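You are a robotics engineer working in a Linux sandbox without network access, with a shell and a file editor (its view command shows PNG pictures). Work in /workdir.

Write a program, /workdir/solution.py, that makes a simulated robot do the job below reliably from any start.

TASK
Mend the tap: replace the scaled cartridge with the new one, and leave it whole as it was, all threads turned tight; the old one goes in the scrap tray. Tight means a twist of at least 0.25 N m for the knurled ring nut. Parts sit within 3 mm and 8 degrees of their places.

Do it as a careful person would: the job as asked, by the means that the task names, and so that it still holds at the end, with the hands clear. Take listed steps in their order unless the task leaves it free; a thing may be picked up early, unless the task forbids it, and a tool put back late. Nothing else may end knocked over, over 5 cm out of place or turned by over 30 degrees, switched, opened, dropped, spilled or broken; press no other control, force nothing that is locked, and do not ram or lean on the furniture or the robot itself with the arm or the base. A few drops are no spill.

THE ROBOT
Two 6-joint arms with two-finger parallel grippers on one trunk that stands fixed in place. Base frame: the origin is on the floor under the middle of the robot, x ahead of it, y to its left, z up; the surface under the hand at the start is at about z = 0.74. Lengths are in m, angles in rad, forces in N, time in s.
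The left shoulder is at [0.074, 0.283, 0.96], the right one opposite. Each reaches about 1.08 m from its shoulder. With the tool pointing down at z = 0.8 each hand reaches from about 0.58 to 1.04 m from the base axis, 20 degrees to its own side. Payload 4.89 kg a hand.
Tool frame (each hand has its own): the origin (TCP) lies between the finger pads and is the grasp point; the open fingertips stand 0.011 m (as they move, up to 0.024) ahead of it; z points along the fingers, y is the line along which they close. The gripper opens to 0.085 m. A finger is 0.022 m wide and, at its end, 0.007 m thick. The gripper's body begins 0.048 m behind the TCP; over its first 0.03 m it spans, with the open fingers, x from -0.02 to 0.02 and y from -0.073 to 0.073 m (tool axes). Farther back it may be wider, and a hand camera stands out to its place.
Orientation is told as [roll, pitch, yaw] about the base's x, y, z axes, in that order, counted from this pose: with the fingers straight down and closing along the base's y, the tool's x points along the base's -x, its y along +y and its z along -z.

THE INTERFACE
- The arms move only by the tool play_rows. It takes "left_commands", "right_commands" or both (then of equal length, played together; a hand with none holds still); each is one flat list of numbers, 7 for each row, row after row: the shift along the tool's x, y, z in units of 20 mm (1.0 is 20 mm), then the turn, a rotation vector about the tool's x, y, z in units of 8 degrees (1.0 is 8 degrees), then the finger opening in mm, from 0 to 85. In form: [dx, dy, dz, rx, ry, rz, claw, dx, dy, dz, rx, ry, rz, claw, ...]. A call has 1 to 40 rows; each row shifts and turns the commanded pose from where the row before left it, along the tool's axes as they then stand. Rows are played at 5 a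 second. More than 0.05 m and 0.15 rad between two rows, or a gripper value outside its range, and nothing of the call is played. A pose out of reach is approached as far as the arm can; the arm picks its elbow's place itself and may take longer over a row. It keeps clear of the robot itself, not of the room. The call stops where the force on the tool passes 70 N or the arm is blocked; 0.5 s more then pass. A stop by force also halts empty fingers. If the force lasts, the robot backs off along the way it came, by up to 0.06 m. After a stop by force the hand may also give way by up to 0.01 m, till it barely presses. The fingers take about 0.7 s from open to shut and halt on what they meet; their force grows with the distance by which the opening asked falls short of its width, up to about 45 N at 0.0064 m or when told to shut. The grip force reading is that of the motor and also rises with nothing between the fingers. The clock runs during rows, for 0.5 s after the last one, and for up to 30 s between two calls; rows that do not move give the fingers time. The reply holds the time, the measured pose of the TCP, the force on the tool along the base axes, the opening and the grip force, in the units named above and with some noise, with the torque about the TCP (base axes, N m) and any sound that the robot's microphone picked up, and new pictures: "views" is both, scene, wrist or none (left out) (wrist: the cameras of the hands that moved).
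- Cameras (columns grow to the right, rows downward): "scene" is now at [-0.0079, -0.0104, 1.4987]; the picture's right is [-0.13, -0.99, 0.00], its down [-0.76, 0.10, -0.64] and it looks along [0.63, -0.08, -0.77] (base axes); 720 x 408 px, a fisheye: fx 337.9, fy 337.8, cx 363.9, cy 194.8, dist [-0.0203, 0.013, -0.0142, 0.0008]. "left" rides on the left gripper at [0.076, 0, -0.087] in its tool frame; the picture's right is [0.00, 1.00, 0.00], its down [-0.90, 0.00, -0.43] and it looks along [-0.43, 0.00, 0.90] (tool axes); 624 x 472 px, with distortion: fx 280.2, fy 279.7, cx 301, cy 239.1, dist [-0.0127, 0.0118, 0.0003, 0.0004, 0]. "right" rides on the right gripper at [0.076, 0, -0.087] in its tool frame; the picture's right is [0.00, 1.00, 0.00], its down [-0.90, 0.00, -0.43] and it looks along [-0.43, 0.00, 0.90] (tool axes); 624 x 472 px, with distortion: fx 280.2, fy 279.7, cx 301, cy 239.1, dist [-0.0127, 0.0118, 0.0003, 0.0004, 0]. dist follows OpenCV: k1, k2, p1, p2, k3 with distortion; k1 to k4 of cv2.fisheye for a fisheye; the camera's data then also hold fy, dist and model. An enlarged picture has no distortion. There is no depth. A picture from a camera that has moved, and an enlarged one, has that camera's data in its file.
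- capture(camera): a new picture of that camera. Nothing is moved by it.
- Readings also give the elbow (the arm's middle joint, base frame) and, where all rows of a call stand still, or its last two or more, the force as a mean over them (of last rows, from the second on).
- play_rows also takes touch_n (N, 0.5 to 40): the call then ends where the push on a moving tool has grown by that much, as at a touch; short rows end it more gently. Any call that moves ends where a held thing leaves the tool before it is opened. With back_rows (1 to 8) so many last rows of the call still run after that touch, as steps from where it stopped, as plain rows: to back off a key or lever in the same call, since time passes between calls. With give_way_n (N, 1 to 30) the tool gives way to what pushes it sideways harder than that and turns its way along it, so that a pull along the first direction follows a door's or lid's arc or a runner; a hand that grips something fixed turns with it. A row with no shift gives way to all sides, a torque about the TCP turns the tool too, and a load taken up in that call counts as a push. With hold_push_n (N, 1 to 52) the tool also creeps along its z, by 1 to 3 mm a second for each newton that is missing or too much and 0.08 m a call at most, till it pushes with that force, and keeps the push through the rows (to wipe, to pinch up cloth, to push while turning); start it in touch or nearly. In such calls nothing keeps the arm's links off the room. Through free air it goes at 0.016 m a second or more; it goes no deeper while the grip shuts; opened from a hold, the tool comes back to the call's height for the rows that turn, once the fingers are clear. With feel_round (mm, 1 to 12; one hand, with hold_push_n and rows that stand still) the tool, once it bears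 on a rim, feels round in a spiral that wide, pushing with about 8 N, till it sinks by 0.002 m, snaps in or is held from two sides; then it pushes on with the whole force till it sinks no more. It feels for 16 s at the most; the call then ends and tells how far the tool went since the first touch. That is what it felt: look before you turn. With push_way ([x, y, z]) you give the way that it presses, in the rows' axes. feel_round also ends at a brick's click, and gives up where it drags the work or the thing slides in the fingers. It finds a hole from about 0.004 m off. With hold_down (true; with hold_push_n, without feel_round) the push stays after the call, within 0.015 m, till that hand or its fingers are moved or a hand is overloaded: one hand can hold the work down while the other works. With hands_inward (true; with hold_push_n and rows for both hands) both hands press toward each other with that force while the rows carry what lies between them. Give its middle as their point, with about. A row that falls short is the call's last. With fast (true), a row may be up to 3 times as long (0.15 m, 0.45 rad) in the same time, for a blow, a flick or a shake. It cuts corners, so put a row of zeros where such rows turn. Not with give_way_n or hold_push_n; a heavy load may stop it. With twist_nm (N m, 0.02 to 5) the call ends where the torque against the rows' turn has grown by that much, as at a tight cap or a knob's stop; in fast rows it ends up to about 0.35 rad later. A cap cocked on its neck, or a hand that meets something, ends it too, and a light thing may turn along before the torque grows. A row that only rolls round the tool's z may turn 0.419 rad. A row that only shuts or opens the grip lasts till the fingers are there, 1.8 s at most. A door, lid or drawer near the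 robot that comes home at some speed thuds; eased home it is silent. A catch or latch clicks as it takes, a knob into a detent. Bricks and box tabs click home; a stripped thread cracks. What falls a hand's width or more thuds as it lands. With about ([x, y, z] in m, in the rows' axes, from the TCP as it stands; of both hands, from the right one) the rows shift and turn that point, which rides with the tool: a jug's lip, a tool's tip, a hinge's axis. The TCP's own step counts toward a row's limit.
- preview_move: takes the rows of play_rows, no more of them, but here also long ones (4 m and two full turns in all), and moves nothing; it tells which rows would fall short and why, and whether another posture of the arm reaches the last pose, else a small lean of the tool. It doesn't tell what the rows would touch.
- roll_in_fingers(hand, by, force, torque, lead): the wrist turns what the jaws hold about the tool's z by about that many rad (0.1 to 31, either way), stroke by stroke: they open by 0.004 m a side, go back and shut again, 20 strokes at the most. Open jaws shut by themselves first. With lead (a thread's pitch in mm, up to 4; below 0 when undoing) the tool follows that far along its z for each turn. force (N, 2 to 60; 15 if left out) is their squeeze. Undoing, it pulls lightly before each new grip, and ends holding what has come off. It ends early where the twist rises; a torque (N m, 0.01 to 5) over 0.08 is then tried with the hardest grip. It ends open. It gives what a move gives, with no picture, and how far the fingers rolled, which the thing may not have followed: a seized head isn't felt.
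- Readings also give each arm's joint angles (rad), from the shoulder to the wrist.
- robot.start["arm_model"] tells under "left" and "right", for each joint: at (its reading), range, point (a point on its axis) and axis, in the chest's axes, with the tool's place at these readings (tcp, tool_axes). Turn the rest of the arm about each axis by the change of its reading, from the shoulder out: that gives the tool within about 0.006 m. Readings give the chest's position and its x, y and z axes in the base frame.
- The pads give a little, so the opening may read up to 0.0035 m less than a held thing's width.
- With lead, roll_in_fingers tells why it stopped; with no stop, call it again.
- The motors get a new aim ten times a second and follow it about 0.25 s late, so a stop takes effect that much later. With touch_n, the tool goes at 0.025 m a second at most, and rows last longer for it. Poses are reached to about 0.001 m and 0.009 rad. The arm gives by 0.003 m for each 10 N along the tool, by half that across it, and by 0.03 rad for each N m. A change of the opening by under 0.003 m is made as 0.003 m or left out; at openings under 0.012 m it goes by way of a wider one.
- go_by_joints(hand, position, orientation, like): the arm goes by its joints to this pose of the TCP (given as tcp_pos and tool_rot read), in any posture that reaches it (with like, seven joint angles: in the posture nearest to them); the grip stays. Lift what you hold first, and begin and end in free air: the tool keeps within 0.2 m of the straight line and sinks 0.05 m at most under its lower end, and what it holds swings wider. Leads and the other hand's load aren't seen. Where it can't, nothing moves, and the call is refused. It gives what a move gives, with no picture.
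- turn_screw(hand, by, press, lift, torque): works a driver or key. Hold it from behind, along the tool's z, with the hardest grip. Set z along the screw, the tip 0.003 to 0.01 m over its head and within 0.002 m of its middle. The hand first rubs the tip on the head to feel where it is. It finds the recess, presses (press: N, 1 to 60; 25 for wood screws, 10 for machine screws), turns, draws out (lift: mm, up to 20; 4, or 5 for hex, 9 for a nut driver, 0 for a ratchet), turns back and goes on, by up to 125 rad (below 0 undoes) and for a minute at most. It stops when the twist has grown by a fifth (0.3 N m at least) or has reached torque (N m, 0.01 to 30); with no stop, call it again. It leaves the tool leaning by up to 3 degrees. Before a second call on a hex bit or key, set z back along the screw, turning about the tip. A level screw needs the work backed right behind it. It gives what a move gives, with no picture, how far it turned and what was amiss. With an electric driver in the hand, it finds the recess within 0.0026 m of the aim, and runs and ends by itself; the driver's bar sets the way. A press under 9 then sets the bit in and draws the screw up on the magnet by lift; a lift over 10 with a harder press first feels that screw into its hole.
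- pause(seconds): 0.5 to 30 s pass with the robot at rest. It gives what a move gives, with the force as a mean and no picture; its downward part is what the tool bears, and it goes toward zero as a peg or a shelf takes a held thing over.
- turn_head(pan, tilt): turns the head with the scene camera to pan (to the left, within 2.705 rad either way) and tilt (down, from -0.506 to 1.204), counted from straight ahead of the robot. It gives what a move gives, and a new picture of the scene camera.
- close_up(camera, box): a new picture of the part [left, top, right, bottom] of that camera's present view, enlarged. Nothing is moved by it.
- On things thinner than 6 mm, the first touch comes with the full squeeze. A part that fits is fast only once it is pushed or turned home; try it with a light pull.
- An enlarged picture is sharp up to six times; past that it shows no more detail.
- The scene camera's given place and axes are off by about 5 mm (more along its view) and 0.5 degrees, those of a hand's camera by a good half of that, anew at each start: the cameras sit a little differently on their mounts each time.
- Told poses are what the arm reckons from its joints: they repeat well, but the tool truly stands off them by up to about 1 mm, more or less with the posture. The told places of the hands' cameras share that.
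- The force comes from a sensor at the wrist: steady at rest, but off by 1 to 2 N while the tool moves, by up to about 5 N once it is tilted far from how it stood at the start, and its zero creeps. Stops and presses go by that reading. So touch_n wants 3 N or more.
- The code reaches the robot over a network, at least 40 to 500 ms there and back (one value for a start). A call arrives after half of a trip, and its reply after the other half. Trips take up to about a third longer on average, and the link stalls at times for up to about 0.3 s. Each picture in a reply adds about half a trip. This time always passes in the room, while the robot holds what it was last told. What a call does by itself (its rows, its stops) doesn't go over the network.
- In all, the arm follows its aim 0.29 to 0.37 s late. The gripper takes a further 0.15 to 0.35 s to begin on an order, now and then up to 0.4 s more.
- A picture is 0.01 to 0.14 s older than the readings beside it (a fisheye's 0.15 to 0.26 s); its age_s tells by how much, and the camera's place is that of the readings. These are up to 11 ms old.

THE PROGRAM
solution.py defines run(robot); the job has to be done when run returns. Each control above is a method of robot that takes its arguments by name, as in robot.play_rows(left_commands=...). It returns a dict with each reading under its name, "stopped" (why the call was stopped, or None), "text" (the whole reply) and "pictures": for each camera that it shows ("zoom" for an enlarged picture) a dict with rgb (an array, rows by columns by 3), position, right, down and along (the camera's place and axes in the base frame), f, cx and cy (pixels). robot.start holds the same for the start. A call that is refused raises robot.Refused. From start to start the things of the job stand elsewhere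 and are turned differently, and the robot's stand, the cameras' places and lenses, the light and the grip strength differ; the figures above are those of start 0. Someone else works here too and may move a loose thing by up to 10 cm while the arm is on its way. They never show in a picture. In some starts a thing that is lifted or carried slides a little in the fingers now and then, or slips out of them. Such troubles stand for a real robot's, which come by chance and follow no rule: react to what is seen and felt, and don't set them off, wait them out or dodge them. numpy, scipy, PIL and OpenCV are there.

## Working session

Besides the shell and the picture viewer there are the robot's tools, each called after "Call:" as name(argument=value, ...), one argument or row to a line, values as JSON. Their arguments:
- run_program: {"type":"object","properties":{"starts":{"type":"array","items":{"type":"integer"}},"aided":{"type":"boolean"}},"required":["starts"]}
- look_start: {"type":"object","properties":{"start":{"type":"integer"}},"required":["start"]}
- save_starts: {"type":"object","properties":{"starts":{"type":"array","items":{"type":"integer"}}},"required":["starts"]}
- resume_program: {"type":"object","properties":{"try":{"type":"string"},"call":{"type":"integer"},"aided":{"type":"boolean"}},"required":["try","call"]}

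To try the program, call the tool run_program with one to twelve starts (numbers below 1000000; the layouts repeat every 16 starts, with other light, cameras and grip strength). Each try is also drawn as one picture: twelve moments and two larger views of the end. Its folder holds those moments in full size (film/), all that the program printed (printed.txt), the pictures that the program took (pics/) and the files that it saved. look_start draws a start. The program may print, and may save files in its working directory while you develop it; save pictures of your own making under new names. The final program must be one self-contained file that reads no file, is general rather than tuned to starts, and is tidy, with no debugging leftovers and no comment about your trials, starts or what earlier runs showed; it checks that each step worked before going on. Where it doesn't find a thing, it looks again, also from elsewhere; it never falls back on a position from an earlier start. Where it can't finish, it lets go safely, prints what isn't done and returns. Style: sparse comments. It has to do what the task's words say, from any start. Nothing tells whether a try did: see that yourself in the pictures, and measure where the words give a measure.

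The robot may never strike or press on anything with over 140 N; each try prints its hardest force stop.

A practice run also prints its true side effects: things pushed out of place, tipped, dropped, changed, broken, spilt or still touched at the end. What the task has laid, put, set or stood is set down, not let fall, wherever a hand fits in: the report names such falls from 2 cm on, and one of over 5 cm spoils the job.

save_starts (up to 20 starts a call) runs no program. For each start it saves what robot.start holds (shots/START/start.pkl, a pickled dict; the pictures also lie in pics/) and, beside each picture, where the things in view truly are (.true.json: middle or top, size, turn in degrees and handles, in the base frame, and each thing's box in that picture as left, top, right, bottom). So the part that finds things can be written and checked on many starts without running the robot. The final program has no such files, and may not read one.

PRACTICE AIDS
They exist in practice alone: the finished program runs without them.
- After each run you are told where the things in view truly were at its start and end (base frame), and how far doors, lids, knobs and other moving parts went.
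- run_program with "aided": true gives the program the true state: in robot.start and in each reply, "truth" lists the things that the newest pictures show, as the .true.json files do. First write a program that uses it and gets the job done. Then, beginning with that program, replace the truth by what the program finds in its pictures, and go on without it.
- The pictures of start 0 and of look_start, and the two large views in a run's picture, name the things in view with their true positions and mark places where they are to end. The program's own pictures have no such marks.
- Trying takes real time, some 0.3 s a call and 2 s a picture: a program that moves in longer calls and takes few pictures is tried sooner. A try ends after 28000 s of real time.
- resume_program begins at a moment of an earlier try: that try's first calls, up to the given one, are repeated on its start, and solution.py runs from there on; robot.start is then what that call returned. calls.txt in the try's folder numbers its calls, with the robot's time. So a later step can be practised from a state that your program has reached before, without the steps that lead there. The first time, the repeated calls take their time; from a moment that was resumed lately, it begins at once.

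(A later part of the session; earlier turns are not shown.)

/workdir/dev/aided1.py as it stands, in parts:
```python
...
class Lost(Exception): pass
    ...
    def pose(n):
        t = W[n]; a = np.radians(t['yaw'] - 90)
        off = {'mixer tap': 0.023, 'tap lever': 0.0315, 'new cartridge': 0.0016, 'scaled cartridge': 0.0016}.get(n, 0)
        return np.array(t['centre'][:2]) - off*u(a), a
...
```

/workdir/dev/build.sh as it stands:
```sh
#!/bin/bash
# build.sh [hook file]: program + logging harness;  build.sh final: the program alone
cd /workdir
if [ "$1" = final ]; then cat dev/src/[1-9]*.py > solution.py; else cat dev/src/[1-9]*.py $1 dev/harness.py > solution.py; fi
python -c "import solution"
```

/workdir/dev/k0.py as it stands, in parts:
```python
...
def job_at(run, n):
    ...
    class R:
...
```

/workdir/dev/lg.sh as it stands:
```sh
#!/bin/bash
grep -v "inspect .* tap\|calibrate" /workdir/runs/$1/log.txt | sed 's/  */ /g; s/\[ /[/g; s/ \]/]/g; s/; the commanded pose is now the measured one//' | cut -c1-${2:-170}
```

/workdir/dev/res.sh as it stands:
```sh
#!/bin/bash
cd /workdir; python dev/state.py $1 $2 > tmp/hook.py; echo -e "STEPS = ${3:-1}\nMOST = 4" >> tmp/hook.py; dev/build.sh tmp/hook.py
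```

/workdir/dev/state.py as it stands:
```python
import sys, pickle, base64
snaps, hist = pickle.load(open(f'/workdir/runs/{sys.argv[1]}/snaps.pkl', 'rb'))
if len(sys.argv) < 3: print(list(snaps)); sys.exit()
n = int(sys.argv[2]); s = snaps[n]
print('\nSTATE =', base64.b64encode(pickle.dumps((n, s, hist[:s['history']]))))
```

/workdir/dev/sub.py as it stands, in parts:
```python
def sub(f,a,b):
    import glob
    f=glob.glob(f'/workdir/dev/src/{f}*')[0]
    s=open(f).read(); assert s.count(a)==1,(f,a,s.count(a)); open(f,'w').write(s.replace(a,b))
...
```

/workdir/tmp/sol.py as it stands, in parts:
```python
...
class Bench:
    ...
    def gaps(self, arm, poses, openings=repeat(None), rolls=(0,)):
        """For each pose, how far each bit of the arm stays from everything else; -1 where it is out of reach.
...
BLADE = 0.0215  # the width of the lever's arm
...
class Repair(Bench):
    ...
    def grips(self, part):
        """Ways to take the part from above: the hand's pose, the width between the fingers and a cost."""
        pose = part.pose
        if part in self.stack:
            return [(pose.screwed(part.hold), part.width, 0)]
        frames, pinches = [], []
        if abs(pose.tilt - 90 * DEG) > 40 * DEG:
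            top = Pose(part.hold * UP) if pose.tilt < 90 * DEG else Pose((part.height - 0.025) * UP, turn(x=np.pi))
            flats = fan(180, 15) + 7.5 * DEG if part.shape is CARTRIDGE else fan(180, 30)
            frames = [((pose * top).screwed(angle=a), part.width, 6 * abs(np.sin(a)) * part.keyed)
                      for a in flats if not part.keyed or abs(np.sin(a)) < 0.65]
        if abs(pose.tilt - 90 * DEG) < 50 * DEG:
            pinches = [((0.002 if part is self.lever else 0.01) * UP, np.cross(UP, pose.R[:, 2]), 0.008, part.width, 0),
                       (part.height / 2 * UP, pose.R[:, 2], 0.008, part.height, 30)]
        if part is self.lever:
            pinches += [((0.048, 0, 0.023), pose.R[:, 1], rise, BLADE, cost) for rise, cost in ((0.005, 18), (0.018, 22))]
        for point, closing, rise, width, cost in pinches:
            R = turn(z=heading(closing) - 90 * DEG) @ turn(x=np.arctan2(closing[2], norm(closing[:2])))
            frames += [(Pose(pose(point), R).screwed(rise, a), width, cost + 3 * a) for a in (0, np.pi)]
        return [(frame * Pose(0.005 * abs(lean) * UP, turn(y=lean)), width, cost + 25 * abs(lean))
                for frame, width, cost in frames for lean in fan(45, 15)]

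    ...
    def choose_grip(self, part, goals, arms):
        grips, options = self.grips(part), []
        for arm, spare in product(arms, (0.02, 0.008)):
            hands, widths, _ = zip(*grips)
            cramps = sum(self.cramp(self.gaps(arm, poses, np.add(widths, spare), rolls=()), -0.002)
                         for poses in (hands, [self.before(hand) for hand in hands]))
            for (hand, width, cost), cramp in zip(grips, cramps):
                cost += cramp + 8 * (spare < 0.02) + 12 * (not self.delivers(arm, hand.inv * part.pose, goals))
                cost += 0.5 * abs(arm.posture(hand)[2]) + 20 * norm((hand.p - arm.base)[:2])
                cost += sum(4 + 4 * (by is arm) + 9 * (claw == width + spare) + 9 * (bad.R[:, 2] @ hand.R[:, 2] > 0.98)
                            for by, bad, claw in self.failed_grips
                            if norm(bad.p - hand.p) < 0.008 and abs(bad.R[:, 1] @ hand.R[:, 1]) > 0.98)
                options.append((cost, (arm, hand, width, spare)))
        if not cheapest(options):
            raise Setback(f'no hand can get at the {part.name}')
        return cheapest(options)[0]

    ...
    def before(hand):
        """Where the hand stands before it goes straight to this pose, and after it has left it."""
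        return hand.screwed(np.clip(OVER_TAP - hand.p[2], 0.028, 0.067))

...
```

```bash
cd /workdir && for s in 36 43 40 41; do echo "== $s"; python dev/state.py 045_start$s | tr '\n' ' ' | cut -c1-500; echo; grep -E "DROP|PRINT" runs/045_start$s/log.txt | cut -c1-130 | head -12; done
```

```text
== 36
[0, 10, 36, 105, 110, 184, 190, 274, 282, 356, 365, 426, 429, 499, 505, 585, 594, 669, 675, 751, 757] 

[35 64s] DROP lever [716.7  18.  964.3]
[36 65s] PRINT Setback: the lever slipped out of the fingers
[110 248s] PRINT Setback: the lever is not where it was last seen
[190 429s] PRINT Setback: the lever is not where it was last seen
[282 653s] PRINT Setback: the lever is not where it was last seen
[365 852s] PRINT Setback: the lever is not where it was last seen
[429 1005s] PRINT Setback: the lever is not where it was last seen
[505 1199s] PRINT Setback: the lever is not where it was last seen
[594 1429s] PRINT Setback: the lever is not where it was last seen
[675 1634s] PRINT Setback: the lever is not where it was last seen
[757 1834s] PRINT Setback: the lever is not where it was last seen
[763 1845s] PRINT Not done: take off the lever
== 43
[0, 10, 32, 87, 133, 136, 259, 309, 316, 363, 480, 646, 823, 979] 

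[32 65s] PRINT Setback: the lever slipped out of the fingers
[87 202s] PRINT Setback: no hand can get at the lever
[136 318s] PRINT Setback: the lever is not where it was last seen
[259 647s] PRINT Setback: the lever is lost
[316 792s] PRINT Setback: the fingers missed the lever
[363 909s] PRINT Setback: the lever is not where it was last seen
[480 1221s] PRINT Setback: the lever is lost
[646 1684s] PRINT Setback: the lever is lost
[823 2189s] PRINT Setback: the lever is lost
[979 2654s] PRINT Setback: the lever is lost
[985 2666s] PRINT Not done: take off the lever
[985 2666s] PRINT Not done: take off the dome
== 40
[0, 9, 41, 77, 133, 172, 183, 212, 222, 230, 291, 302, 307, 344, 347, 425, 427, 486, 488, 532, 538, 560, 571, 589, 599, 617, 624, 641, 652, 670, 679] 

[306 574s] DROP dome [785.5 313.8 911.8]
[307 575s] PRINT Setback: the dome slipped out of the fingers
[347 653s] PRINT Setback: the dome is not where it was last seen
[427 817s] PRINT Setback: the dome is not where it was last seen
[488 943s] PRINT Setback: the dome is not where it was last seen
[538 1052s] PRINT Setback: the dome is not where it was last seen
[571 1118s] PRINT Setback: the fingers met something on their way to the dome
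[599 1170s] PRINT Setback: the fingers met something on their way to the dome
[624 1225s] PRINT Setback: the fingers met something on their way to the dome
[652 1281s] PRINT Setback: the fingers met something on their way to the dome
[679 1339s] PRINT Setback: the fingers met something on their way to the dome
[685 1348s] PRINT Not done: fit the dome
== 41
[0, 8, 42, 78, 132, 156, 179, 185, 194, 225, 236, 243, 308, 318, 323, 341, 351, 382, 393, 426] 

[155 288s] DROP old cartridge [ 690.  -279.5  873.8]
[156 289s] PRINT Setback: the old cartridge slipped out of the fingers
[322 594s] DROP dome [634.5 165.7 851.2]
[323 595s] PRINT Setback: the dome slipped out of the fingers
```

```bash
cd /workdir && cat dev/state.py; dev/res.sh 045_start36 36 1; ls -la solution.py
```

```text
import sys, pickle, base64
snaps, hist = pickle.load(open(f'/workdir/runs/{sys.argv[1]}/snaps.pkl', 'rb'))
if len(sys.argv) < 3: print(list(snaps)); sys.exit()
n = int(sys.argv[2]); s = snaps[n]
print('\nSTATE =', base64.b64encode(pickle.dumps((n, s, hist[:s['history']]))))
-rw-r--r-- 1 agent agent 827170 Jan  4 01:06 solution.py
```

Call:
resume_program(
  try="045_start36",
  call=36,
  aided=true,
)

```text
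start 36: the program ran to its end; ended at 237 s after 86 calls; force stops 0; side effects: none; picture: runs/046_start36/film.png
truly, at the start (base frame, m): mixer tap middle [0.742, -0.009, 0.802], turned 80.0 degrees; new cartridge middle [0.842, 0.184, 0.776], turned 121.0 degrees; chrome dome middle [0.72, -0.005, 0.871], turned 80.0 degrees; tap lever middle [0.751, -0.011, 0.906], turned 80.0 degrees; tap scrap top [0.79, -0.235, 0.744], turned 128.0 degrees; leaflet middle [0.502, 0.308, 0.873], turned 86.0 degrees; small teal t-shirt middle [0.497, -0.121, 0.777], its own corners (two of the hem, then the upper outer ends) [[0.427, -0.122, 0.742], [0.481, -0.123, 0.741], [0.524, -0.216, 0.741], [0.437, -0.04, 0.745]], the middle of its top edge [0.588, -0.128, 0.741], 20% lying open; white spares dish middle [0.841, 0.183, 0.746], turned 121.0 degrees
truly, at the end (base frame, m): mixer tap middle [0.742, -0.009, 0.802], turned 80.0 degrees; new cartridge middle [0.842, 0.184, 0.776], turned 121.0 degrees; chrome dome middle [0.72, -0.005, 0.871], turned 80.0 degrees; tap lever middle [0.728, 0.159, 0.756], turned 80.0 degrees; scaled cartridge middle [0.721, -0.006, 0.872], turned 80.0 degrees; tap scrap top [0.79, -0.235, 0.744], turned 128.0 degrees; leaflet middle [0.502, 0.308, 0.873], turned 86.0 degrees
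Setback: no hand can get at the lever
```

```bash
cd /workdir && dev/lg.sh 046_start36 200; dev/res.sh 045_start43 32 1
```

```text
[36 0s] PRINT Setback: no hand can get at the lever
[45 74s] == seek lever
[45 74s] likely_places lever [(0.72, -0.01), (0.77, 0.1), (0.83, 0.09), (0.77, -0.22), (0.83, -0.24), (0.69, 0.06), (0.76, 0.05), (0.65, 0.01), (0.79, -0.02), (0.81, 0.21), (0.67, -0.06), (0.74, -0.07
[52 91s] look_for lever [719. -6.] 0.17 (0.17) est [720.4 16.6 908.] tilt 112 true [0.782, 0.091, 0.761] -87.0 134 
[64 124s] look_for lever [765. 100.] 0.35 (0.35) est [750.6 101.9 775.6] tilt 135 true [0.782, 0.091, 0.761] -87.0 134 
[64 124s] choose_grip lever left [750.6 100.5 782.2] yaw -91 tilt 0 0.02 
[69 142s] inspect left lever 0.41 est [750.4 101.9 774.8] tilt 135 true [0.782, 0.091, 0.761] -87.0 134 
[69 142s] choose_grip lever left [750.4 100.5 781.4] yaw -91 tilt 0 0.02 
[73 150s] == hand_over left
[74 150s] check_load left 0.53 seen [-1.9 0.5 -7.9] [101.2 100.1 38.5] held [-2.1 0.3 -7.7] [101.2 100.1 38.5] est [750.9 102.4 840.5] tilt 136 true [0.782, 0.089, 0.826] -90.0 135 
[78 160s] check_load left 0.54 seen [-2.1 0.8 -7.3] [101.9 100.3 37.7] held [-2.1 0.3 -7.7] [101.2 100.1 38.5] est [582.2 41.8 1169.9] tilt 90 true [0.592, 0.006, 1.169] 58.0 89 
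[87 177s] hand_over left right 
[90 183s] check_load right 0.40 seen [-0.9 0.3 -27.6] [0.8 -0.1 -179.5] held [-1. -0.3 -27.5] [0.8 -0.1 -179.5] err [-0.1 0.3 2.1] yaw 0.4 tilt 0.9/1 
[92 188s] lower right 0.2 at [674.3 164.8 767.6] 
[95 191s] glance right lever 0.32 err [0.2 0.5 -0.] yaw -0.0 tilt 0.0/0 off [0.2 -0.1 -0.] 
[95 191s] choose_grip lever left [675. 165. 763.2] yaw -10 tilt 0 0.02 
[102 209s] inspect left lever 0.42 err [-0.6 0.5 0.5] yaw -0.0 tilt 0.3/0 
[102 209s] choose_grip lever left [674.3 165. 763.2] yaw -10 tilt 0 0.02 
[110 222s] check_load left 0.48 seen [0.5 0.1 -22.8] [0.1 -0.5 0.3] held [0. 0. -23.2] [0. 0. 0.] err [-1.5 0.1 0.9] yaw 0.3 tilt 0.2/0 
[113 228s] lower left 0.7 at [695.7 165.1 763.9] 
[116 230s] glance left lever 0.44 err [0.2 0.8 -0.] yaw -0.1 tilt 0.1/0 off [2.2 0.4 0.] 
[122 236s] END cpu 27 MB 287
```

Call:
resume_program(
  try="045_start43",
  call=32,
  aided=true,
)

```text
start 43: the program ran to its end; ended at 748 s after 229 calls; force stops 0; side effects: tap body is still touched; picture: runs/047_start43/film.png
truly, at the start (base frame, m): mixer tap middle [0.764, -0.138, 0.802], turned 76.0 degrees; new cartridge middle [0.647, 0.188, 0.776], turned 99.0 degrees; chrome dome middle [0.742, -0.132, 0.871], turned 76.0 degrees; tap lever middle [0.773, -0.14, 0.906], turned 76.0 degrees; tap scrap top [0.699, -0.346, 0.744], turned 96.0 degrees; scrap tray middle [0.699, -0.346, 0.754], turned 96.0 degrees; leaflet middle [0.417, 0.171, 0.873], turned 95.0 degrees; small teal t-shirt middle [0.397, -0.271, 0.777], its own corners (two of the hem, then the upper outer ends) [[0.327, -0.272, 0.742], [0.382, -0.273, 0.741], [0.424, -0.365, 0.741], [0.337, -0.19, 0.745]], the middle of its top edge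 [0.488, -0.278, 0.741], 20% lying open; white spares dish middle [0.645, 0.187, 0.746], turned 99.0 degrees
truly, at the end (base frame, m): mixer tap middle [0.765, -0.139, 0.802], turned 74.0 degrees; new cartridge middle [0.647, 0.188, 0.776], turned 99.0 degrees; chrome dome middle [0.743, -0.133, 0.871], turned 74.0 degrees; tap lever middle [0.86, -0.163, 0.796], turned 82.0 degrees; tap scrap top [0.699, -0.346, 0.744], turned 96.0 degrees; scrap tray middle [0.699, -0.346, 0.754], turned 96.0 degrees; white spares dish middle [0.645, 0.187, 0.746], turned 99.0 degrees
Setback: no hand can get at the lever
Setback: the fingers met something on their way to the lever
Setback: the fingers missed the lever
Setback: the fingers missed the lever
Setback: the fingers missed the lever
```

```bash
cd /workdir && dev/lg.sh 047_start43 200; grep -n "pick" runs/047_start43/rows.txt | grep -E "claw=(1[0-9]|4[0-9]) |asked|stop" | cut -c1-220 | head -30
```

```text
[32 0s] PRINT Setback: no hand can get at the lever
[41 75s] == seek lever
[41 75s] likely_places lever [(0.74, -0.13), (0.86, -0.16), (0.84, 0.02), (0.79, -0.41), (0.85, -0.43), (0.78, 0.05), (0.72, -0.06), (0.67, -0.11), (0.79, -0.08), (0.69, -0.18), (0.81, -0.15), (0.76, 
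[49 95s] look_for lever [742. -132.] 0.13 (0.11) est [746. -129.3 873.2] tilt 6 true [0.859, -0.165, 0.796] 85.0 84 
[57 125s] look_for lever [860. -160.] 0.24 (0.24) est [872.2 -163.7 764.] tilt 85 true [0.859, -0.165, 0.796] 85.0 84 
[68 162s] look_for lever [835. 20.] 0.00 (0.05) est [837. -21.4 790.3] tilt 146 true [0.859, -0.165, 0.796] 85.0 84 
[79 199s] look_for lever [785. -410.] 0.00 (0.10) est [788. -366.1 750.6] tilt 71 true [0.859, -0.165, 0.796] 85.0 84 
[87 230s] look_for lever [845. -430.] 0.00 (0.08) est [812.1 -389.9 775.1] tilt 56 true [0.859, -0.165, 0.796] 85.0 84 
[87 230s] choose_grip lever right [853.7 -164.2 818.9] yaw -6 tilt 2 0.02 
[91 246s] inspect right lever 0.33 est [871.8 -163.8 764.8] tilt 84 true [0.859, -0.165, 0.796] 85.0 84 
[91 246s] choose_grip lever right [853.4 -166.4 832.8] yaw -5 tilt 4 0.02 
[94 254s] PRINT Setback: the fingers met something on their way to the lever
[103 264s] == seek lever
[103 264s] likely_places lever [(0.86, -0.16), (0.85, 0.01), (0.79, -0.4), (0.85, -0.42), (0.74, -0.13), (0.81, -0.15), (0.79, 0.04), (0.79, -0.08), (0.76, -0.2), (0.72, -0.06), (0.69, -0.18), (0.67, 
[111 288s] look_for lever [860. -160.] 0.27 (0.27) est [872. -164. 763.6] tilt 83 true [0.859, -0.165, 0.796] 85.0 84 
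[111 288s] choose_grip lever right [854.3 -166. 818.8] yaw -6 tilt 4 0.02 
[117 306s] inspect right lever 0.32 est [871.7 -164.1 764.8] tilt 84 true [0.859, -0.165, 0.796] 85.0 84 
[117 306s] choose_grip lever right [853.5 -165.7 819.8] yaw -6 tilt 4 0.02 
[120 316s] PRINT Setback: the fingers missed the lever
[129 328s] == seek lever
[129 328s] likely_places lever [(0.86, -0.16), (0.85, 0.01), (0.79, -0.4), (0.85, -0.42), (0.74, -0.13), (0.81, -0.15), (0.79, 0.04), (0.79, -0.08), (0.76, -0.2), (0.72, -0.06), (0.69, -0.18), (0.67, 
[138 352s] look_for lever [860. -160.] 0.24 (0.24) est [872.7 -163. 763.5] tilt 83 true [0.86, -0.163, 0.796] 82.0 84 
[149 387s] look_for lever [850. 10.] 0.00 (0.04) est [854.1 -24.8 783.4] tilt 109 true [0.86, -0.163, 0.796] 82.0 84 
[159 423s] look_for lever [785. -405.] 0.00 (0.10) est [788. -365.7 747.7] tilt 79 true [0.86, -0.163, 0.796] 82.0 84 
[167 453s] look_for lever [845. -425.] 0.00 (0.10) est [802.9 -376.4 771.8] tilt 60 true [0.86, -0.163, 0.796] 82.0 84 
[174 481s] look_for lever [742. -132.] 0.00 (0.12) est [750.5 -137. 904.1] tilt 134 true [0.86, -0.163, 0.796] 82.0 84 
[174 481s] choose_grip lever right [855.5 -162.2 818.9] yaw -7 tilt 1 0.02 
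[180 498s] inspect right lever 0.36 est [872.7 -163.6 765.] tilt 83 true [0.86, -0.163, 0.796] 82.0 84 
[180 498s] choose_grip lever right [855.4 -162.7 820.3] yaw -8 tilt 2 0.02 
[183 508s] PRINT Setback: the fingers missed the lever
[192 519s] == seek lever
[192 519s] likely_places lever [(0.86, -0.16), (0.84, 0.02), (0.79, -0.41), (0.85, -0.43), (0.74, -0.13), (0.81, -0.15), (0.79, 0.04), (0.79, -0.08), (0.76, -0.2), (0.72, -0.06), (0.69, -0.18), (0.67,
[201 544s] look_for lever [860. -160.] 0.22 (0.22) est [872.9 -163.4 764.3] tilt 84 true [0.86, -0.163, 0.796] 82.0 84 
[213 582s] look_for lever [840. 15.] 0.00 (0.07) est [839.9 -23. 796.] tilt 157 true [0.86, -0.163, 0.796] 82.0 84 
[225 621s] look_for lever [785. -415.] 0.00 (0.13) est [738.4 -387.7 755.6] tilt 107 true [0.86, -0.163, 0.796] 82.0 84 
[232 650s] look_for lever [845. -435.] 0.00 (0.08) est [805.9 -388.3 756.6] tilt 92 true [0.86, -0.163, 0.796] 82.0 84 
[239 678s] look_for lever [742. -132.] 0.13 (0.11) est [747.3 -130.9 875.1] tilt 8 true [0.86, -0.163, 0.796] 82.0 84 
[242 693s] look_for lever [809. -150.] 0.00 (0.11) 
[249 712s] look_for lever [785. 40.] 0.00 (0.06) est [746.7 83.6 788.4] tilt 89 true [0.86, -0.163, 0.796] 82.0 84 
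[249 712s] choose_grip lever right [854.9 -161.4 832.4] yaw -9 tilt 1 0.02 
[257 737s] inspect right lever 0.35 est [872.6 -163.7 765.1] tilt 84 true [0.86, -0.163, 0.796] 82.0 84 
[257 737s] choose_grip lever right [854.8 -163.2 833.3] yaw -8 tilt 2 0.02 
[261 748s] PRINT Setback: the fingers missed the lever
[261 748s] END cpu 205 MB 313
38:88 242.1 pick/inspect right n=7 claw=42 [0.8586,-0.1623,0.9079] [0.0,0.002,2.522] [0.6,0.0,0.2] [-0.03,0.1,-0.02] 0.042 0.1 other [-0.2, 0.7, -0.3] None
39:90 245.9 pick/inspect right n=11 claw=42 [0.8581,-0.1637,0.908] [-0.005,0.0,0.947] [0.8,-0.1,0.6] [0.0,0.14,0.0] 0.042 0.0 other [-0.4, 0.4, -0.5] None
40:92 249.4 persist/pick right n=9 claw=42 [0.8527,-0.1708,0.9005] [0.063,-0.002,-0.089] [0.6,0.2,-0.7] [-0.03,0.12,-0.01] 0.042 0.1 other [-0.4, 0.5, -0.7] None
41:93 250.5 persist/pick right n=1 claw=42 [0.8529,-0.1708,0.8997] [0.063,-0.002,-0.085] [0.4,-0.1,-0.1] [0.0,0.09,0.0] 0.042 0.1 other [-0.2, 0.3, -0.6] None
42:94 253.8 persist/pick right n=14 claw=42 [0.8538,-0.1669,0.855] [0.068,-0.004,-0.085] [0.9,1.1,-0.2] [0.0,0.11,-0.04] 0.042 1.1 other [-0.2, 0.5, -0.7] stopped in row 12 (right hand)
54:112 301.0 pick/inspect right n=2 claw=42 [0.859,-0.1628,0.9071] [-0.003,0.002,2.51] [0.8,-0.2,0.5] [0.0,0.14,0.01] 0.042 0.0 other [-0.7, 1.0, -0.5] None
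55:113 302.1 pick/inspect right n=1 claw=42 [0.859,-0.163,0.9082] [-0.003,0.002,2.51] [1.1,0.1,0.5] [-0.04,0.17,-0.02] 0.042 0.0 other [-0.5, 0.8, -0.4] None
56:115 305.1 pick/inspect right n=7 claw=42 [0.8586,-0.163,0.908] [-0.004,0.002,1.633] [0.5,-0.5,0.9] [0.06,0.1,0.0] 0.042 0.1 other [-0.6, 0.7, -0.3] None
57:116 306.2 pick/inspect right n=1 claw=42 [0.8578,-0.1618,0.908] [-0.005,0.0,1.636] [0.3,-0.4,0.9] [0.05,0.07,-0.02] 0.042 0.0 other [-0.5, 0.7, -0.4] None
58:118 310.9 persist/pick right n=15 claw=42 [0.853,-0.1695,0.887] [0.059,0.0,-0.089] [1.0,-0.3,1.2] [0.02,0.16,0.0] 0.042 0.1 other [-0.6, 0.7, -0.2] None
59:119 314.7 persist/pick right n=14 claw=42 [0.8531,-0.1645,0.8198] [0.063,0.0,-0.091] [1.3,1.7,1.3] [-0.01,0.13,-0.03] 0.042 1.2 other [-0.7, 0.8, -0.3] None
60:120 316.5 persist/pick right n=1 claw=16 [0.8533,-0.1623,0.8207] [0.056,0.0,-0.096] [3.2,9.1,2.4] [-0.26,0.22,-0.27] 0.0315 59.0 other [-0.8, 0.4, -0.2] None
97:175 492.4 pick/inspect right n=4 claw=42 [0.8593,-0.1612,0.9064] [0.007,0.004,2.496] [-0.1,-0.1,1.2] [0.01,0.01,-0.01] 0.042 0.0 other [-0.5, 0.1, 0.0] None
98:176 493.5 pick/inspect right n=1 claw=42 [0.8602,-0.1616,0.9075] [-0.002,-0.002,2.495] [0.4,0.2,0.9] [-0.05,0.05,0.0] 0.042 0.0 other [-0.5, 0.3, 0.0] None
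99:178 496.5 pick/inspect right n=7 claw=42 [0.8601,-0.1615,0.9077] [-0.002,-0.004,1.623] [0.4,0.6,1.1] [-0.11,0.07,-0.02] 0.042 0.1 other [-0.6, 0.2, -0.2] None
100:179 497.7 pick/inspect right n=1 claw=42 [0.8601,-0.1615,0.9076] [-0.002,-0.004,1.627] [0.8,0.9,1.0] [-0.15,0.13,0.0] 0.042 0.1 other [-0.4, 0.5, -0.1] None
101:181 502.4 persist/pick right n=15 claw=42 [0.8554,-0.1643,0.8872] [0.033,0.002,-0.131] [0.3,-0.1,1.3] [-0.01,0.07,0.01] 0.042 0.1 other [-0.3, 0.4, 0.1] None
102:182 506.2 persist/pick right n=14 claw=42 [0.8554,-0.1624,0.8206] [0.033,0.0,-0.131] [0.0,-0.4,1.0] [0.01,0.03,0.01] 0.042 0.0 other [-0.5, 0.1, -0.1] None
103:183 507.8 persist/pick right n=1 claw=16 [0.8552,-0.1636,0.8207] [0.026,0.002,-0.133] [-0.3,-2.7,1.3] [-0.2,0.08,-0.03] 0.0304 59.3 other [-0.6, 0.3, 0.0] None
152:253 732.6 pick/inspect right n=11 claw=42 [0.8585,-0.1588,0.9091] [-0.004,-0.003,2.466] [0.2,0.1,0.4] [-0.01,0.03,-0.01] 0.0416 0.1 other [-0.4, 0.6, 0.6] None
153:254 733.8 pick/inspect right n=1 claw=42 [0.8596,-0.1616,0.9077] [0.0,0.003,2.456] [0.3,0.2,0.8] [-0.04,0.05,-0.02] 0.0416 0.1 other [-0.6, 0.6, 0.6] None
154:256 736.7 pick/inspect right n=7 claw=42 [0.8596,-0.1626,0.9082] [0.0,0.003,1.585] [-0.1,0.9,0.9] [-0.13,0.02,-0.02] 0.0416 0.1 other [-0.5, 0.5, 0.7] None
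155:258 741.3 persist/pick right n=14 claw=42 [0.8546,-0.1653,0.9015] [0.03,0.005,-0.143] [0.2,0.4,0.4] [-0.07,0.04,-0.02] 0.0416 0.0 other [-0.5, 0.3, 0.3] None
156:259 742.4 persist/pick right n=1 claw=42 [0.8547,-0.1655,0.9002] [0.03,0.003,-0.143] [0.6,0.7,0.7] [-0.11,0.1,-0.01] 0.0416 0.0 other [-0.5, 0.2, 0.5] None
157:260 746.2 persist/pick right n=14 claw=42 [0.8548,-0.1638,0.8328] [0.03,0.005,-0.143] [0.1,0.3,0.4] [-0.06,0.05,-0.01] 0.0416 0.1 other [-0.6, 0.2, 0.1] None
158:261 747.8 persist/pick right n=1 claw=16 [0.8549,-0.1639,0.833] [0.021,0.005,-0.145] [0.4,0.6,1.1] [-0.32,0.08,-0.12] 0.0308 59.7 other [-0.6, 0.3, 0.1] None
```

View /workdir/runs/047_start43/film.png

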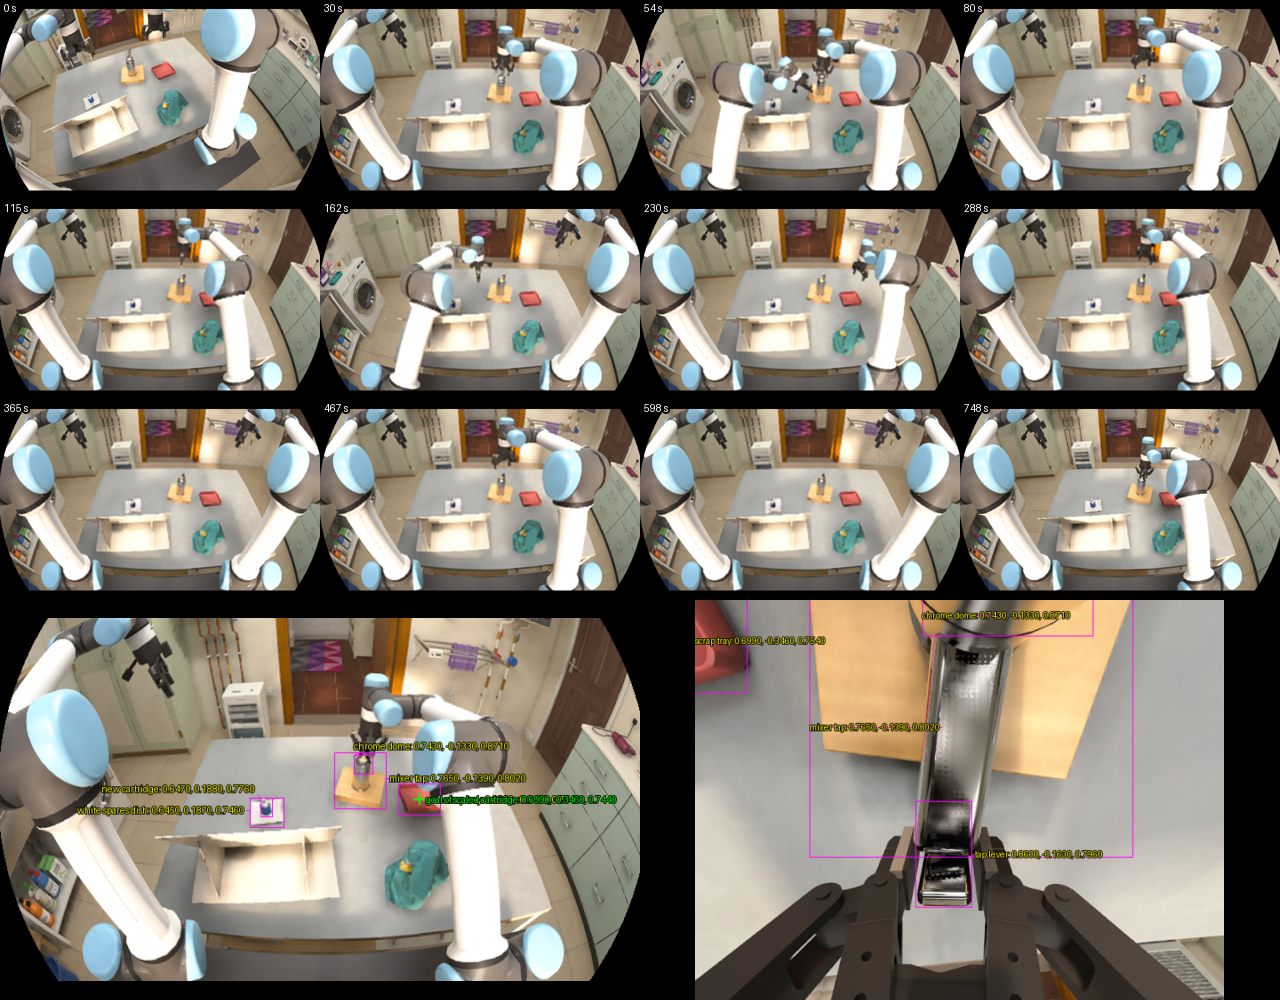

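```bash
cd /workdir && cat dev/k0.py; cat dev/k17.py; cat dev/sub.py
```

```text
import sys, pickle, glob; sys.path[:0] = ['/workdir/tmp', '/workdir/dev']
from tools import *
open('/workdir/tmp/sol0.py', 'w').write(''.join(open(f).read() for f in sorted(glob.glob('/workdir/dev/src/[1-9]*.py'))))
import sol0 as S
from sol0 import *
def shots(run):
    return [dict(s, run=run) for s in pickle.load(open(f'/workdir/runs/{run}/shots.pkl', 'rb')) if s.get('jpg') is not None]
def view(s):
    return View(dict(s['pic'], rgb=cv2.imdecode(s['jpg'], 1)), Pose(*s['corr']) if s['cam'] != 'scene' else Pose())
def history(run):
    snaps, hist = pickle.load(open(f'/workdir/runs/{run}/snaps.pkl', 'rb'))
    return snaps, [[View(dict(rgb=cv2.imdecode(im, 1), f=f, cx=m[0], cy=m[1], position=p, right=R[:, 0], down=R[:, 1], along=R[:, 2])) for im, f, m, p, R in h] for h in hist]
def fit(i, n=420): return cv2.resize(i, None, fx=n/max(i.shape), fy=n/max(i.shape), interpolation=cv2.INTER_AREA)
def job_at(run, n):
    snaps, hist = history(run); s = snaps[n]
    class R:
        class Refused(Exception): pass
        start = pickle.load(open('/workdir/shots/0/start.pkl', 'rb'))
    job = Repair(R); T = {t.name: t for t in (job.tap, job.tray, job.dish, job.leaflet, *job.parts)}
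    for k, p in s['things'].items(): T[k].pose = p and Pose(*p)
    for arm, a in zip(job.arms, s['arms']):
        arm.aim, arm.claw, arm.load, arm.held, arm.correction = Pose(*a['aim']), a['claw'], T.get(a['load']), a['held'] and Pose(*a['held']), Pose(*a['correction']); arm.pose = arm.aim
    job.restack([T[n] for n in s['stack']]); job.from_clutter = np.float64(s['clutter']); job.history = hist[:s['history']]
    return job
import sys; sys.path.insert(0,'dev')
from k16 import *
N2={'lever':'tap lever','dome':'chrome dome','nut':'knurled ring nut','old':'scaled cartridge','new':'new cartridge'}
for run,n,name,place in (('045_start36',63,'lever',(.765,.1)),('045_start43',55,'lever',(.86,-.16)),('045_start43',192,'lever',(.86,-.16)),('036_start65',294,'old',(.77,-.11)),('036_start68',120,'dome',None),('036_start69',152,'dome',None),('037_start48',479,'new',None),('045_start45',231,'old',None)):
    snaps,_=pickle.load(open(f'runs/{run}/snaps.pkl','rb')); k=min(x for x in snaps if x>=n)
    job=job_at(run,k); part=getattr(job,name); sh=[s for s in shots(run) if n-9<s['n']<=n and 'look_for' in s['ctx']][-3:]
    c=np.r_[place,job.level(place)+.026] if place else job.seat(part)(part.middle+.015*UP)
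    V=[view(s) for s in sh]; V=[v for v in V if v.shows(c)]; t=sh[-1]['truth'][N2[name]]
    for v in V:
        for th in job.obstacles(part)*bool(place): v.ignore(th.shape,th.pose,TABLE+.035)
    sc,p=job.fit_leaning(V,part,c); part.pose=p
    try: g=job.choose_grip(part,(),job.arms); g=(g[0].name,round(g[1].tilt/DEG),round((g[1].inv*p).tilt/DEG),g[2],g[3])
    except Setback: g=None
    print(run,len(V),t['centre'],t['tilt'],round(sc,2),p([.0315*(name=='lever'),0,part.height/2]),round(p.tilt/DEG),job.has_room(part,p),g)
def sub(f,a,b):
    import glob
    f=glob.glob(f'/workdir/dev/src/{f}*')[0]
    s=open(f).read(); assert s.count(a)==1,(f,a,s.count(a)); open(f,'w').write(s.replace(a,b))
def between(f,a,b,new):
    import glob
    f=glob.glob(f'/workdir/dev/src/{f}*')[0]
    s=open(f).read(); assert s.count(a)==1,(f,a,s.count(a)); i=s.index(a); j=s.index(b,i+1) if b else len(s); open(f,'w').write(s[:i]+new+s[j:])
```

```bash
cd /workdir && PYTHONPATH=dev python - <<'E'
from sub import *
sub(5,"""            pinches += [((0.048, 0, 0.023), pose.R[:, 1], rise, BLADE, cost) for rise, cost in ((0.005, 18), (0.018, 22))]
""","""            pinches += [((x, 0, 0.016 + 0.14 * x), pose.R[:, 1], rise, BLADE, 350 * x + 300 * rise)
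                        for x in (0.048, 0.078) for rise in (0.005, 0.018)]
""")
sub(5,"""            for (hand, width, cost), cramp in zip(grips, cramps):
""","""            cramps[self.gaps(arm, hands, widths, rolls=()).min(1) < -0.002] = np.inf
            for (hand, width, cost), cramp in zip(grips, cramps):
""")
E
cat > dev/k18.py <<'E'
import sys; sys.path.insert(0,'dev')
from k0 import *
np.set_printoptions(precision=3,suppress=True)
job=job_at('047_start43',183); part=job.lever
g=job.grips(part); hands,widths,_=zip(*g)
for arm in job.arms:
    a=job.gaps(arm,hands,widths,rolls=()).min(1); b=job.gaps(arm,hands,np.add(widths,.008),rolls=()).min(1); c=job.gaps(arm,[job.before(h) for h in hands],np.add(widths,.008),rolls=()).min(1)
    for (h,w,cost),x,y,z in zip(g,a,b,c):
        if min(x,y)>-.005: print(arm.name,h.p,h.R[:,2],w,round(cost),np.array([x,y,z])*1000)
g=job.choose_grip(part,(),job.arms); print(g[0].name,g[1].p,g[1].R[:,2],g[2:])
E
python dev/k18.py; python dev/k17.py
```

```text
left [ 0.856 -0.163  0.836] [-0.498  0.045  0.866] 0.0215 45 [-2.55  -0.214 26.899]
left [ 0.856 -0.163  0.837] [-0.703  0.078  0.707] 0.0215 51 [-4.571 -4.571  8.569]
left [ 0.855 -0.164  0.853] [-0.498  0.045  0.866] 0.0215 51 [ 0.45   4.115 41.976]
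left [ 0.855 -0.164  0.854] [-0.703  0.078  0.707] 0.0215 58 [ 0.45   4.45  24.797]
left [ 0.855 -0.164  0.866] [-0.498  0.045  0.866] 0.0215 55 [ 0.649  4.522 52.922]
left [ 0.855 -0.164  0.867] [-0.703  0.078  0.707] 0.0215 62 [ 2.133  5.728 37.408]
right [ 0.871 -0.163  0.775] [ 0.257 -0.034  0.966] 0.0475 7 [    0.979     1.835 -1000.   ]
right [ 0.871 -0.163  0.775] [ 0.257 -0.034  0.966] 0.0475 16 [    0.979     1.835 -1000.   ]
right [ 0.861 -0.162  0.777] [ 0.033 -0.509  0.86 ] 0.0265 43 [-3.767 -3.522  0.516]
right [ 0.861 -0.162  0.778] [-0.013 -0.712  0.702] 0.0265 50 [-0.484  3.399 11.625]
right [ 0.861 -0.162  0.777] [ 0.033 -0.509  0.86 ] 0.0265 53 [-3.767 -3.522  0.516]
right [ 0.861 -0.162  0.778] [-0.013 -0.712  0.702] 0.0265 59 [-0.484  3.399 11.625]
right [ 0.856 -0.163  0.82 ] [-0.004 -0.026  1.   ] 0.0215 18 [-4.252 -1.274 12.383]
right [ 0.856 -0.163  0.822] [ 0.253 -0.061  0.966] 0.0215 25 [   -2.379    -0.354 -1000.   ]
right [ 0.856 -0.163  0.82 ] [-0.004 -0.026  1.   ] 0.0215 28 [-4.252 -1.274 12.383]
right [ 0.856 -0.163  0.822] [ 0.253 -0.061  0.966] 0.0215 34 [   -2.379    -0.354 -1000.   ]
right [ 0.856 -0.163  0.835] [-0.26   0.01   0.966] 0.0215 38 [-4.523 -1.01  25.524]
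right [ 0.856 -0.163  0.836] [-0.498  0.045  0.866] 0.0215 45 [-2.55  -0.214 26.899]
right [ 0.856 -0.163  0.837] [-0.703  0.078  0.707] 0.0215 51 [-4.571 -4.571  8.569]
right [ 0.855 -0.163  0.852] [-0.26   0.01   0.966] 0.0215 45 [-0.269  0.476 41.488]
right [ 0.855 -0.164  0.853] [-0.498  0.045  0.866] 0.0215 51 [ 0.45   4.115 41.976]
right [ 0.855 -0.164  0.854] [-0.703  0.078  0.707] 0.0215 58 [ 0.45   4.45  24.797]
right [ 0.855 -0.164  0.864] [-0.004 -0.026  1.   ] 0.0215 33 [ 1.769  3.368 47.496]
right [ 0.855 -0.164  0.865] [-0.26   0.01   0.966] 0.0215 39 [ 0.45   4.45  49.125]
right [ 0.855 -0.164  0.865] [ 0.253 -0.061  0.966] 0.0215 39 [    0.45     4.45 -1000.  ]
right [ 0.855 -0.164  0.864] [-0.004 -0.026  1.   ] 0.0215 42 [ 1.769  3.368 47.496]
right [ 0.855 -0.164  0.865] [ 0.253 -0.061  0.966] 0.0215 49 [    0.45     4.45 -1000.  ]
right [ 0.855 -0.164  0.865] [-0.26   0.01   0.966] 0.0215 49 [ 0.45   4.45  49.125]
right [ 0.855 -0.164  0.866] [-0.498  0.045  0.866] 0.0215 55 [ 0.649  4.522 49.125]
right [ 0.855 -0.164  0.867] [-0.703  0.078  0.707] 0.0215 62 [ 2.133  5.728 37.408]
right [ 0.855 -0.164  0.864] [-0.004 -0.026  1.   ] (0.0215, 0.02)
045_start36 3 [0.782, 0.091, 0.761] 134 0.32 [0.782 0.093 0.764] 135 True ('left', 0, 135, np.float64(0.0475), 0.02)
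045_start43 2 [0.859, -0.165, 0.796] 84 0.26 [ 0.862 -0.165  0.796] 84 True ('right', 3, 84, 0.0215, 0.02)
045_start43 3 [0.859, -0.165, 0.796] 84 0.2 [ 0.862 -0.165  0.798] 83 True ('right', 4, 83, 0.0215, 0.02)
036_start65 3 [0.756, -0.096, 0.769] 67 0.48 [ 0.756 -0.097  0.768] 67 True ('right', 15, 52, np.float64(0.035), 0.008)
036_start68 3 [0.721, 0.011, 0.888] 40 0.43 [0.721 0.011 0.889] 40 True ('left', 40, 0, np.float64(0.055), 0.02)
036_start69 3 [0.879, 0.133, 0.889] 38 0.42 [0.878 0.132 0.89 ] 39 True ('left', 27, 45, np.float64(0.055), 0.02)
037_start48 2 [0.759, 0.061, 0.883] 72 0.47 [0.759 0.06  0.882] 71 True ('right', 45, 26, np.float64(0.035), 0.02)
045_start45 3 [0.525, -0.166, 0.76] 91 0.16 [ 0.718 -0.115  0.855] 156 True None
```

```bash
cd /workdir && dev/res.sh 045_start43 32 1
```

```text
(no output)
```

Call:
resume_program(
  try="045_start43",
  call=32,
  aided=true,
)

```text
start 43: the program ran to its end; ended at 304 s after 93 calls; force stops 0; side effects: none; picture: runs/048_start43/film.png
truly, at the start (base frame, m): mixer tap middle [0.764, -0.138, 0.802], turned 76.0 degrees; new cartridge middle [0.647, 0.188, 0.776], turned 99.0 degrees; chrome dome middle [0.742, -0.132, 0.871], turned 76.0 degrees; tap lever middle [0.773, -0.14, 0.906], turned 76.0 degrees; tap scrap top [0.699, -0.346, 0.744], turned 96.0 degrees; scrap tray middle [0.699, -0.346, 0.754], turned 96.0 degrees; leaflet middle [0.417, 0.171, 0.873], turned 95.0 degrees; small teal t-shirt middle [0.397, -0.271, 0.777], its own corners (two of the hem, then the upper outer ends) [[0.327, -0.272, 0.742], [0.382, -0.273, 0.741], [0.424, -0.365, 0.741], [0.337, -0.19, 0.745]], the middle of its top edge [0.488, -0.278, 0.741], 20% lying open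; white spares dish middle [0.645, 0.187, 0.746], turned 99.0 degrees
truly, at the end (base frame, m): mixer tap middle [0.764, -0.138, 0.802], turned 76.0 degrees; new cartridge middle [0.647, 0.188, 0.776], turned 99.0 degrees; chrome dome middle [0.742, -0.132, 0.871], turned 76.0 degrees; tap lever middle [0.686, 0.052, 0.756], turned 75.0 degrees; scaled cartridge middle [0.743, -0.132, 0.872], turned 76.0 degrees; tap scrap top [0.699, -0.346, 0.744], turned 96.0 degrees
Setback: no hand can get at the lever
```

```bash
cd /workdir && dev/lg.sh 048_start43 200 | tail -n +9; dev/res.sh 045_start40 307 2
```

```text
[75 200s] inspect right lever 0.35 est [872.1 -164.1 765.1] tilt 85 true [0.859, -0.165, 0.796] 85.0 84 
[75 200s] choose_grip lever right [851.8 -168. 863.] yaw -5 tilt 3 0.02 
[80 213s] == hand_over right
[81 213s] check_load right 0.48 seen [24.8 -0.6 -96.7] [-0.7 -88.6 -0.1] held [24.8 0.3 -96.6] [-0.7 -88.6 -0.1] est [876.2 -169. 833.2] tilt 88 true [0.861, -0.17, 0.864] 84.0 88 
[85 226s] check_load right 0.46 seen [27.8 -0.3 -95.1] [-0.7 -91.6 0.] held [27.6 -0.8 -95.1] [-0.7 -91.6 0.] err [-1.3 -1.2 0.3] yaw 0.4 tilt 14.7/15 
[94 249s] hand_over right left 
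[97 255s] check_load left 0.42 seen [4.2 0.2 -32.] [3.9 -0.2 -179.6] held [4.6 0.3 -32.3] [3.9 -0.2 -179.6] err [-1.3 1.4 -0.] yaw 0.5 tilt 2.6/1 
[99 261s] lower left -1.6 at [653. 58. 770.9] 
[102 264s] glance left lever 0.37 err [-0.2 1.1 -0.] yaw 0.4 tilt 0.1/0 off [1.4 -0.8 0.] 
[102 264s] choose_grip lever left [650. 60. 763.2] yaw -45 tilt 0 0.02 
[106 272s] inspect left lever 0.41 err [-0.2 0.7 -0.7] yaw -0.4 tilt 0.9/0 
[106 272s] choose_grip lever left [651.7 59.2 763.2] yaw -45 tilt 0 0.02 
[113 286s] check_load left 0.45 seen [-0.2 0.6 -23.2] [-0.1 0. -0.7] held [0. 0. -23.2] [0. 0. 0.] err [-0.2 0.2 -0.1] yaw 0.4 tilt 0.2/0 
[116 293s] lower left -0.2 at [654.7 59.9 763.] 
[119 296s] glance left lever 0.35 err [-0.6 0.1 -0.] yaw -0.2 tilt 0.1/0 off [-0. 0.4 -0.] 
[125 303s] END cpu 51 MB 284
```

Call:
resume_program(
  try="045_start40",
  call=307,
  aided=true,
)

```text
start 40: the program ran to its end; ended at 827 s after 120 calls; force stops 0; side effects: tap scrap is still touched; picture: runs/049_start40/film.png
truly, at the start (base frame, m): mixer tap middle [0.764, 0.147, 0.802], turned 61.0 degrees; new cartridge middle [0.769, 0.372, 0.776], turned 77.0 degrees; chrome dome middle [0.743, 0.158, 0.871], turned 61.0 degrees; tap lever middle [0.771, 0.142, 0.906], turned 61.0 degrees; tap scrap top [0.715, -0.088, 0.744], turned 82.0 degrees; leaflet middle [0.502, 0.291, 0.873], turned 94.0 degrees; small teal t-shirt middle [0.497, -0.071, 0.777], its own corners (two of the hem, then the upper outer ends) [[0.427, -0.072, 0.742], [0.482, -0.073, 0.741], [0.524, -0.165, 0.741], [0.437, 0.01, 0.745]], the middle of its top edge [0.588, -0.078, 0.741], 20% lying open
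truly, at the end (base frame, m): mixer tap middle [0.763, 0.147, 0.802], turned 62.0 degrees; new cartridge middle [0.745, 0.157, 0.872], turned 61.0 degrees; knurled ring nut middle [0.743, 0.158, 0.867], turned 127.0 degrees; chrome dome middle [0.742, 0.008, 0.768], turned 15.0 degrees; tap lever middle [0.908, 0.25, 0.756], turned 61.0 degrees; scaled cartridge middle [0.715, -0.097, 0.776], turned 31.0 degrees; tap scrap top [0.715, -0.088, 0.744], turned 82.0 degrees; scrap tray middle [0.715, -0.088, 0.754], turned 82.0 degrees; small teal t-shirt middle [0.497, -0.071, 0.777], its own corners (two of the hem, then the upper outer ends) [[0.427, -0.072, 0.742], [0.482, -0.073, 0.741], [0.524, -0.165, 0.741], [0.437, 0.01, 0.745]], the middle of its top edge [0.588, -0.078, 0.741], 20% lying open; white spares dish middle [0.767, 0.372, 0.746], turned 77.0 degrees; leaflet middle [0.502, 0.291, 0.873], turned 94.0 degrees
Setback: the dome is not where it was last seen
Setback: the fingers met something on their way to the dome
Setback: the fingers met something on their way to the dome
Setback: the fingers met something on their way to the dome
Setback: the fingers met something on their way to the dome
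```

```bash
cd /workdir && dev/lg.sh 049_start40 200
```

```text
[307 0s] choose_grip dome left [785.4 314.3 765.3] yaw 0 tilt 0 0.02 
[307 0s] choose_grip dome left [785.4 314.3 765.3] yaw 0 tilt 0 0.02 
[309 580s] inspect left dome 0.05 est [791.4 335.1 740.] tilt 0 true [0.742, 0.008, 0.768] 15.0 90 
[309 580s] PRINT Setback: the dome is not where it was last seen
[318 593s] == seek dome
[318 593s] likely_places dome [(0.79, 0.31), (0.74, 0.02), (0.8, 0.44), (0.8, -0.01), (0.77, 0.38), (0.89, 0.22), (0.75, -0.04), (0.74, 0.16), (0.74, 0.23), (0.8, 0.19), (0.68, 0.19), (0.8, 0.12), (0.
[326 610s] look_for dome [785. 314.] 0.19 (0.19) est [813.1 350.6 767.6] tilt 90 true [0.742, 0.008, 0.768] 15.0 90 
[335 638s] look_for dome [740. 15.] 0.34 (0.34) est [746.5 -10.1 769.7] tilt 90 true [0.742, 0.008, 0.768] 15.0 90 
[335 638s] choose_grip dome right [743.9 -0.5 777.7] yaw 105 tilt 0 0.02 
[335 638s] choose_grip dome right [743.9 -0.5 777.7] yaw 105 tilt 0 0.02 
[343 658s] inspect right dome 0.40 est [746.3 -9.8 767.5] tilt 90 true [0.742, 0.008, 0.768] 15.0 90 
[343 658s] choose_grip dome right [743.8 -0.1 775.5] yaw 105 tilt 0 0.02 
[346 664s] PRINT Setback: the fingers met something on their way to the dome
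[355 673s] == seek dome
[355 673s] likely_places dome [(0.74, 0.01), (0.8, -0.01), (0.75, -0.05), (0.75, -0.11), (0.71, -0.09), (0.74, 0.16), (0.74, 0.09), (0.8, 0.45), (0.89, 0.22), (0.68, 0.12), (0.8, 0.12), (0.68, 0.19), 
[363 692s] look_for dome [740. 10.] 0.29 (0.28) est [746.7 -10.1 769.6] tilt 90 true [0.742, 0.008, 0.768] 15.0 90 
[363 692s] choose_grip dome left [744.1 -0.4 778.9] yaw 105 tilt 15 0.02 
[363 692s] choose_grip dome left [744.1 -0.4 778.9] yaw 105 tilt 15 0.02 
[368 714s] inspect left dome 0.40 est [746.6 -9.9 770.1] tilt 90 true [0.742, 0.008, 0.768] 15.0 90 
[368 714s] choose_grip dome left [744.1 -0.2 779.4] yaw 105 tilt 15 0.02 
[371 720s] PRINT Setback: the fingers met something on their way to the dome
[380 731s] == seek dome
[380 731s] likely_places dome [(0.74, 0.02), (0.8, -0.01), (0.75, -0.04), (0.76, -0.1), (0.71, -0.09), (0.74, 0.16), (0.74, 0.09), (0.8, 0.45), (0.89, 0.22), (0.68, 0.12), (0.8, 0.12), (0.68, 0.19), (
[388 749s] look_for dome [740. 15.] 0.31 (0.31) est [746.7 -9.9 769.5] tilt 90 true [0.742, 0.008, 0.768] 15.0 90 
[388 749s] choose_grip dome right [744.1 -0.3 778.8] yaw 105 tilt 15 0.008 
[388 749s] choose_grip dome right [744.1 -0.3 778.8] yaw 105 tilt 15 0.008 
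[397 771s] inspect right dome 0.38 est [746.2 -10. 767.3] tilt 90 true [0.742, 0.008, 0.768] 15.0 90 
[397 771s] choose_grip dome right [743.7 -0.3 776.7] yaw 105 tilt 15 0.008 
[399 776s] PRINT Setback: the fingers met something on their way to the dome
[408 785s] == seek dome
[408 785s] likely_places dome [(0.74, 0.01), (0.8, -0.01), (0.75, -0.05), (0.75, -0.11), (0.71, -0.09), (0.74, 0.16), (0.74, 0.09), (0.8, 0.45), (0.89, 0.22), (0.68, 0.12), (0.8, 0.12), (0.68, 0.19), 
[416 803s] look_for dome [740. 10.] 0.30 (0.30) est [746.7 -10.1 769.6] tilt 90 true [0.742, 0.008, 0.768] 15.0 90 
[416 803s] choose_grip dome right [742. 7.7 778.9] yaw 15 tilt 15 0.02 
[416 803s] choose_grip dome right [742. 7.7 778.9] yaw 15 tilt 15 0.02 
[425 822s] inspect right dome 0.30 est [746.5 -10.1 765.3] tilt 90 true [0.742, 0.008, 0.768] 15.0 90 
[425 822s] choose_grip dome right [741.9 7.7 774.7] yaw 14 tilt 15 0.008 
[427 828s] PRINT Setback: the fingers met something on their way to the dome
[427 828s] END cpu 34 MB 351
```

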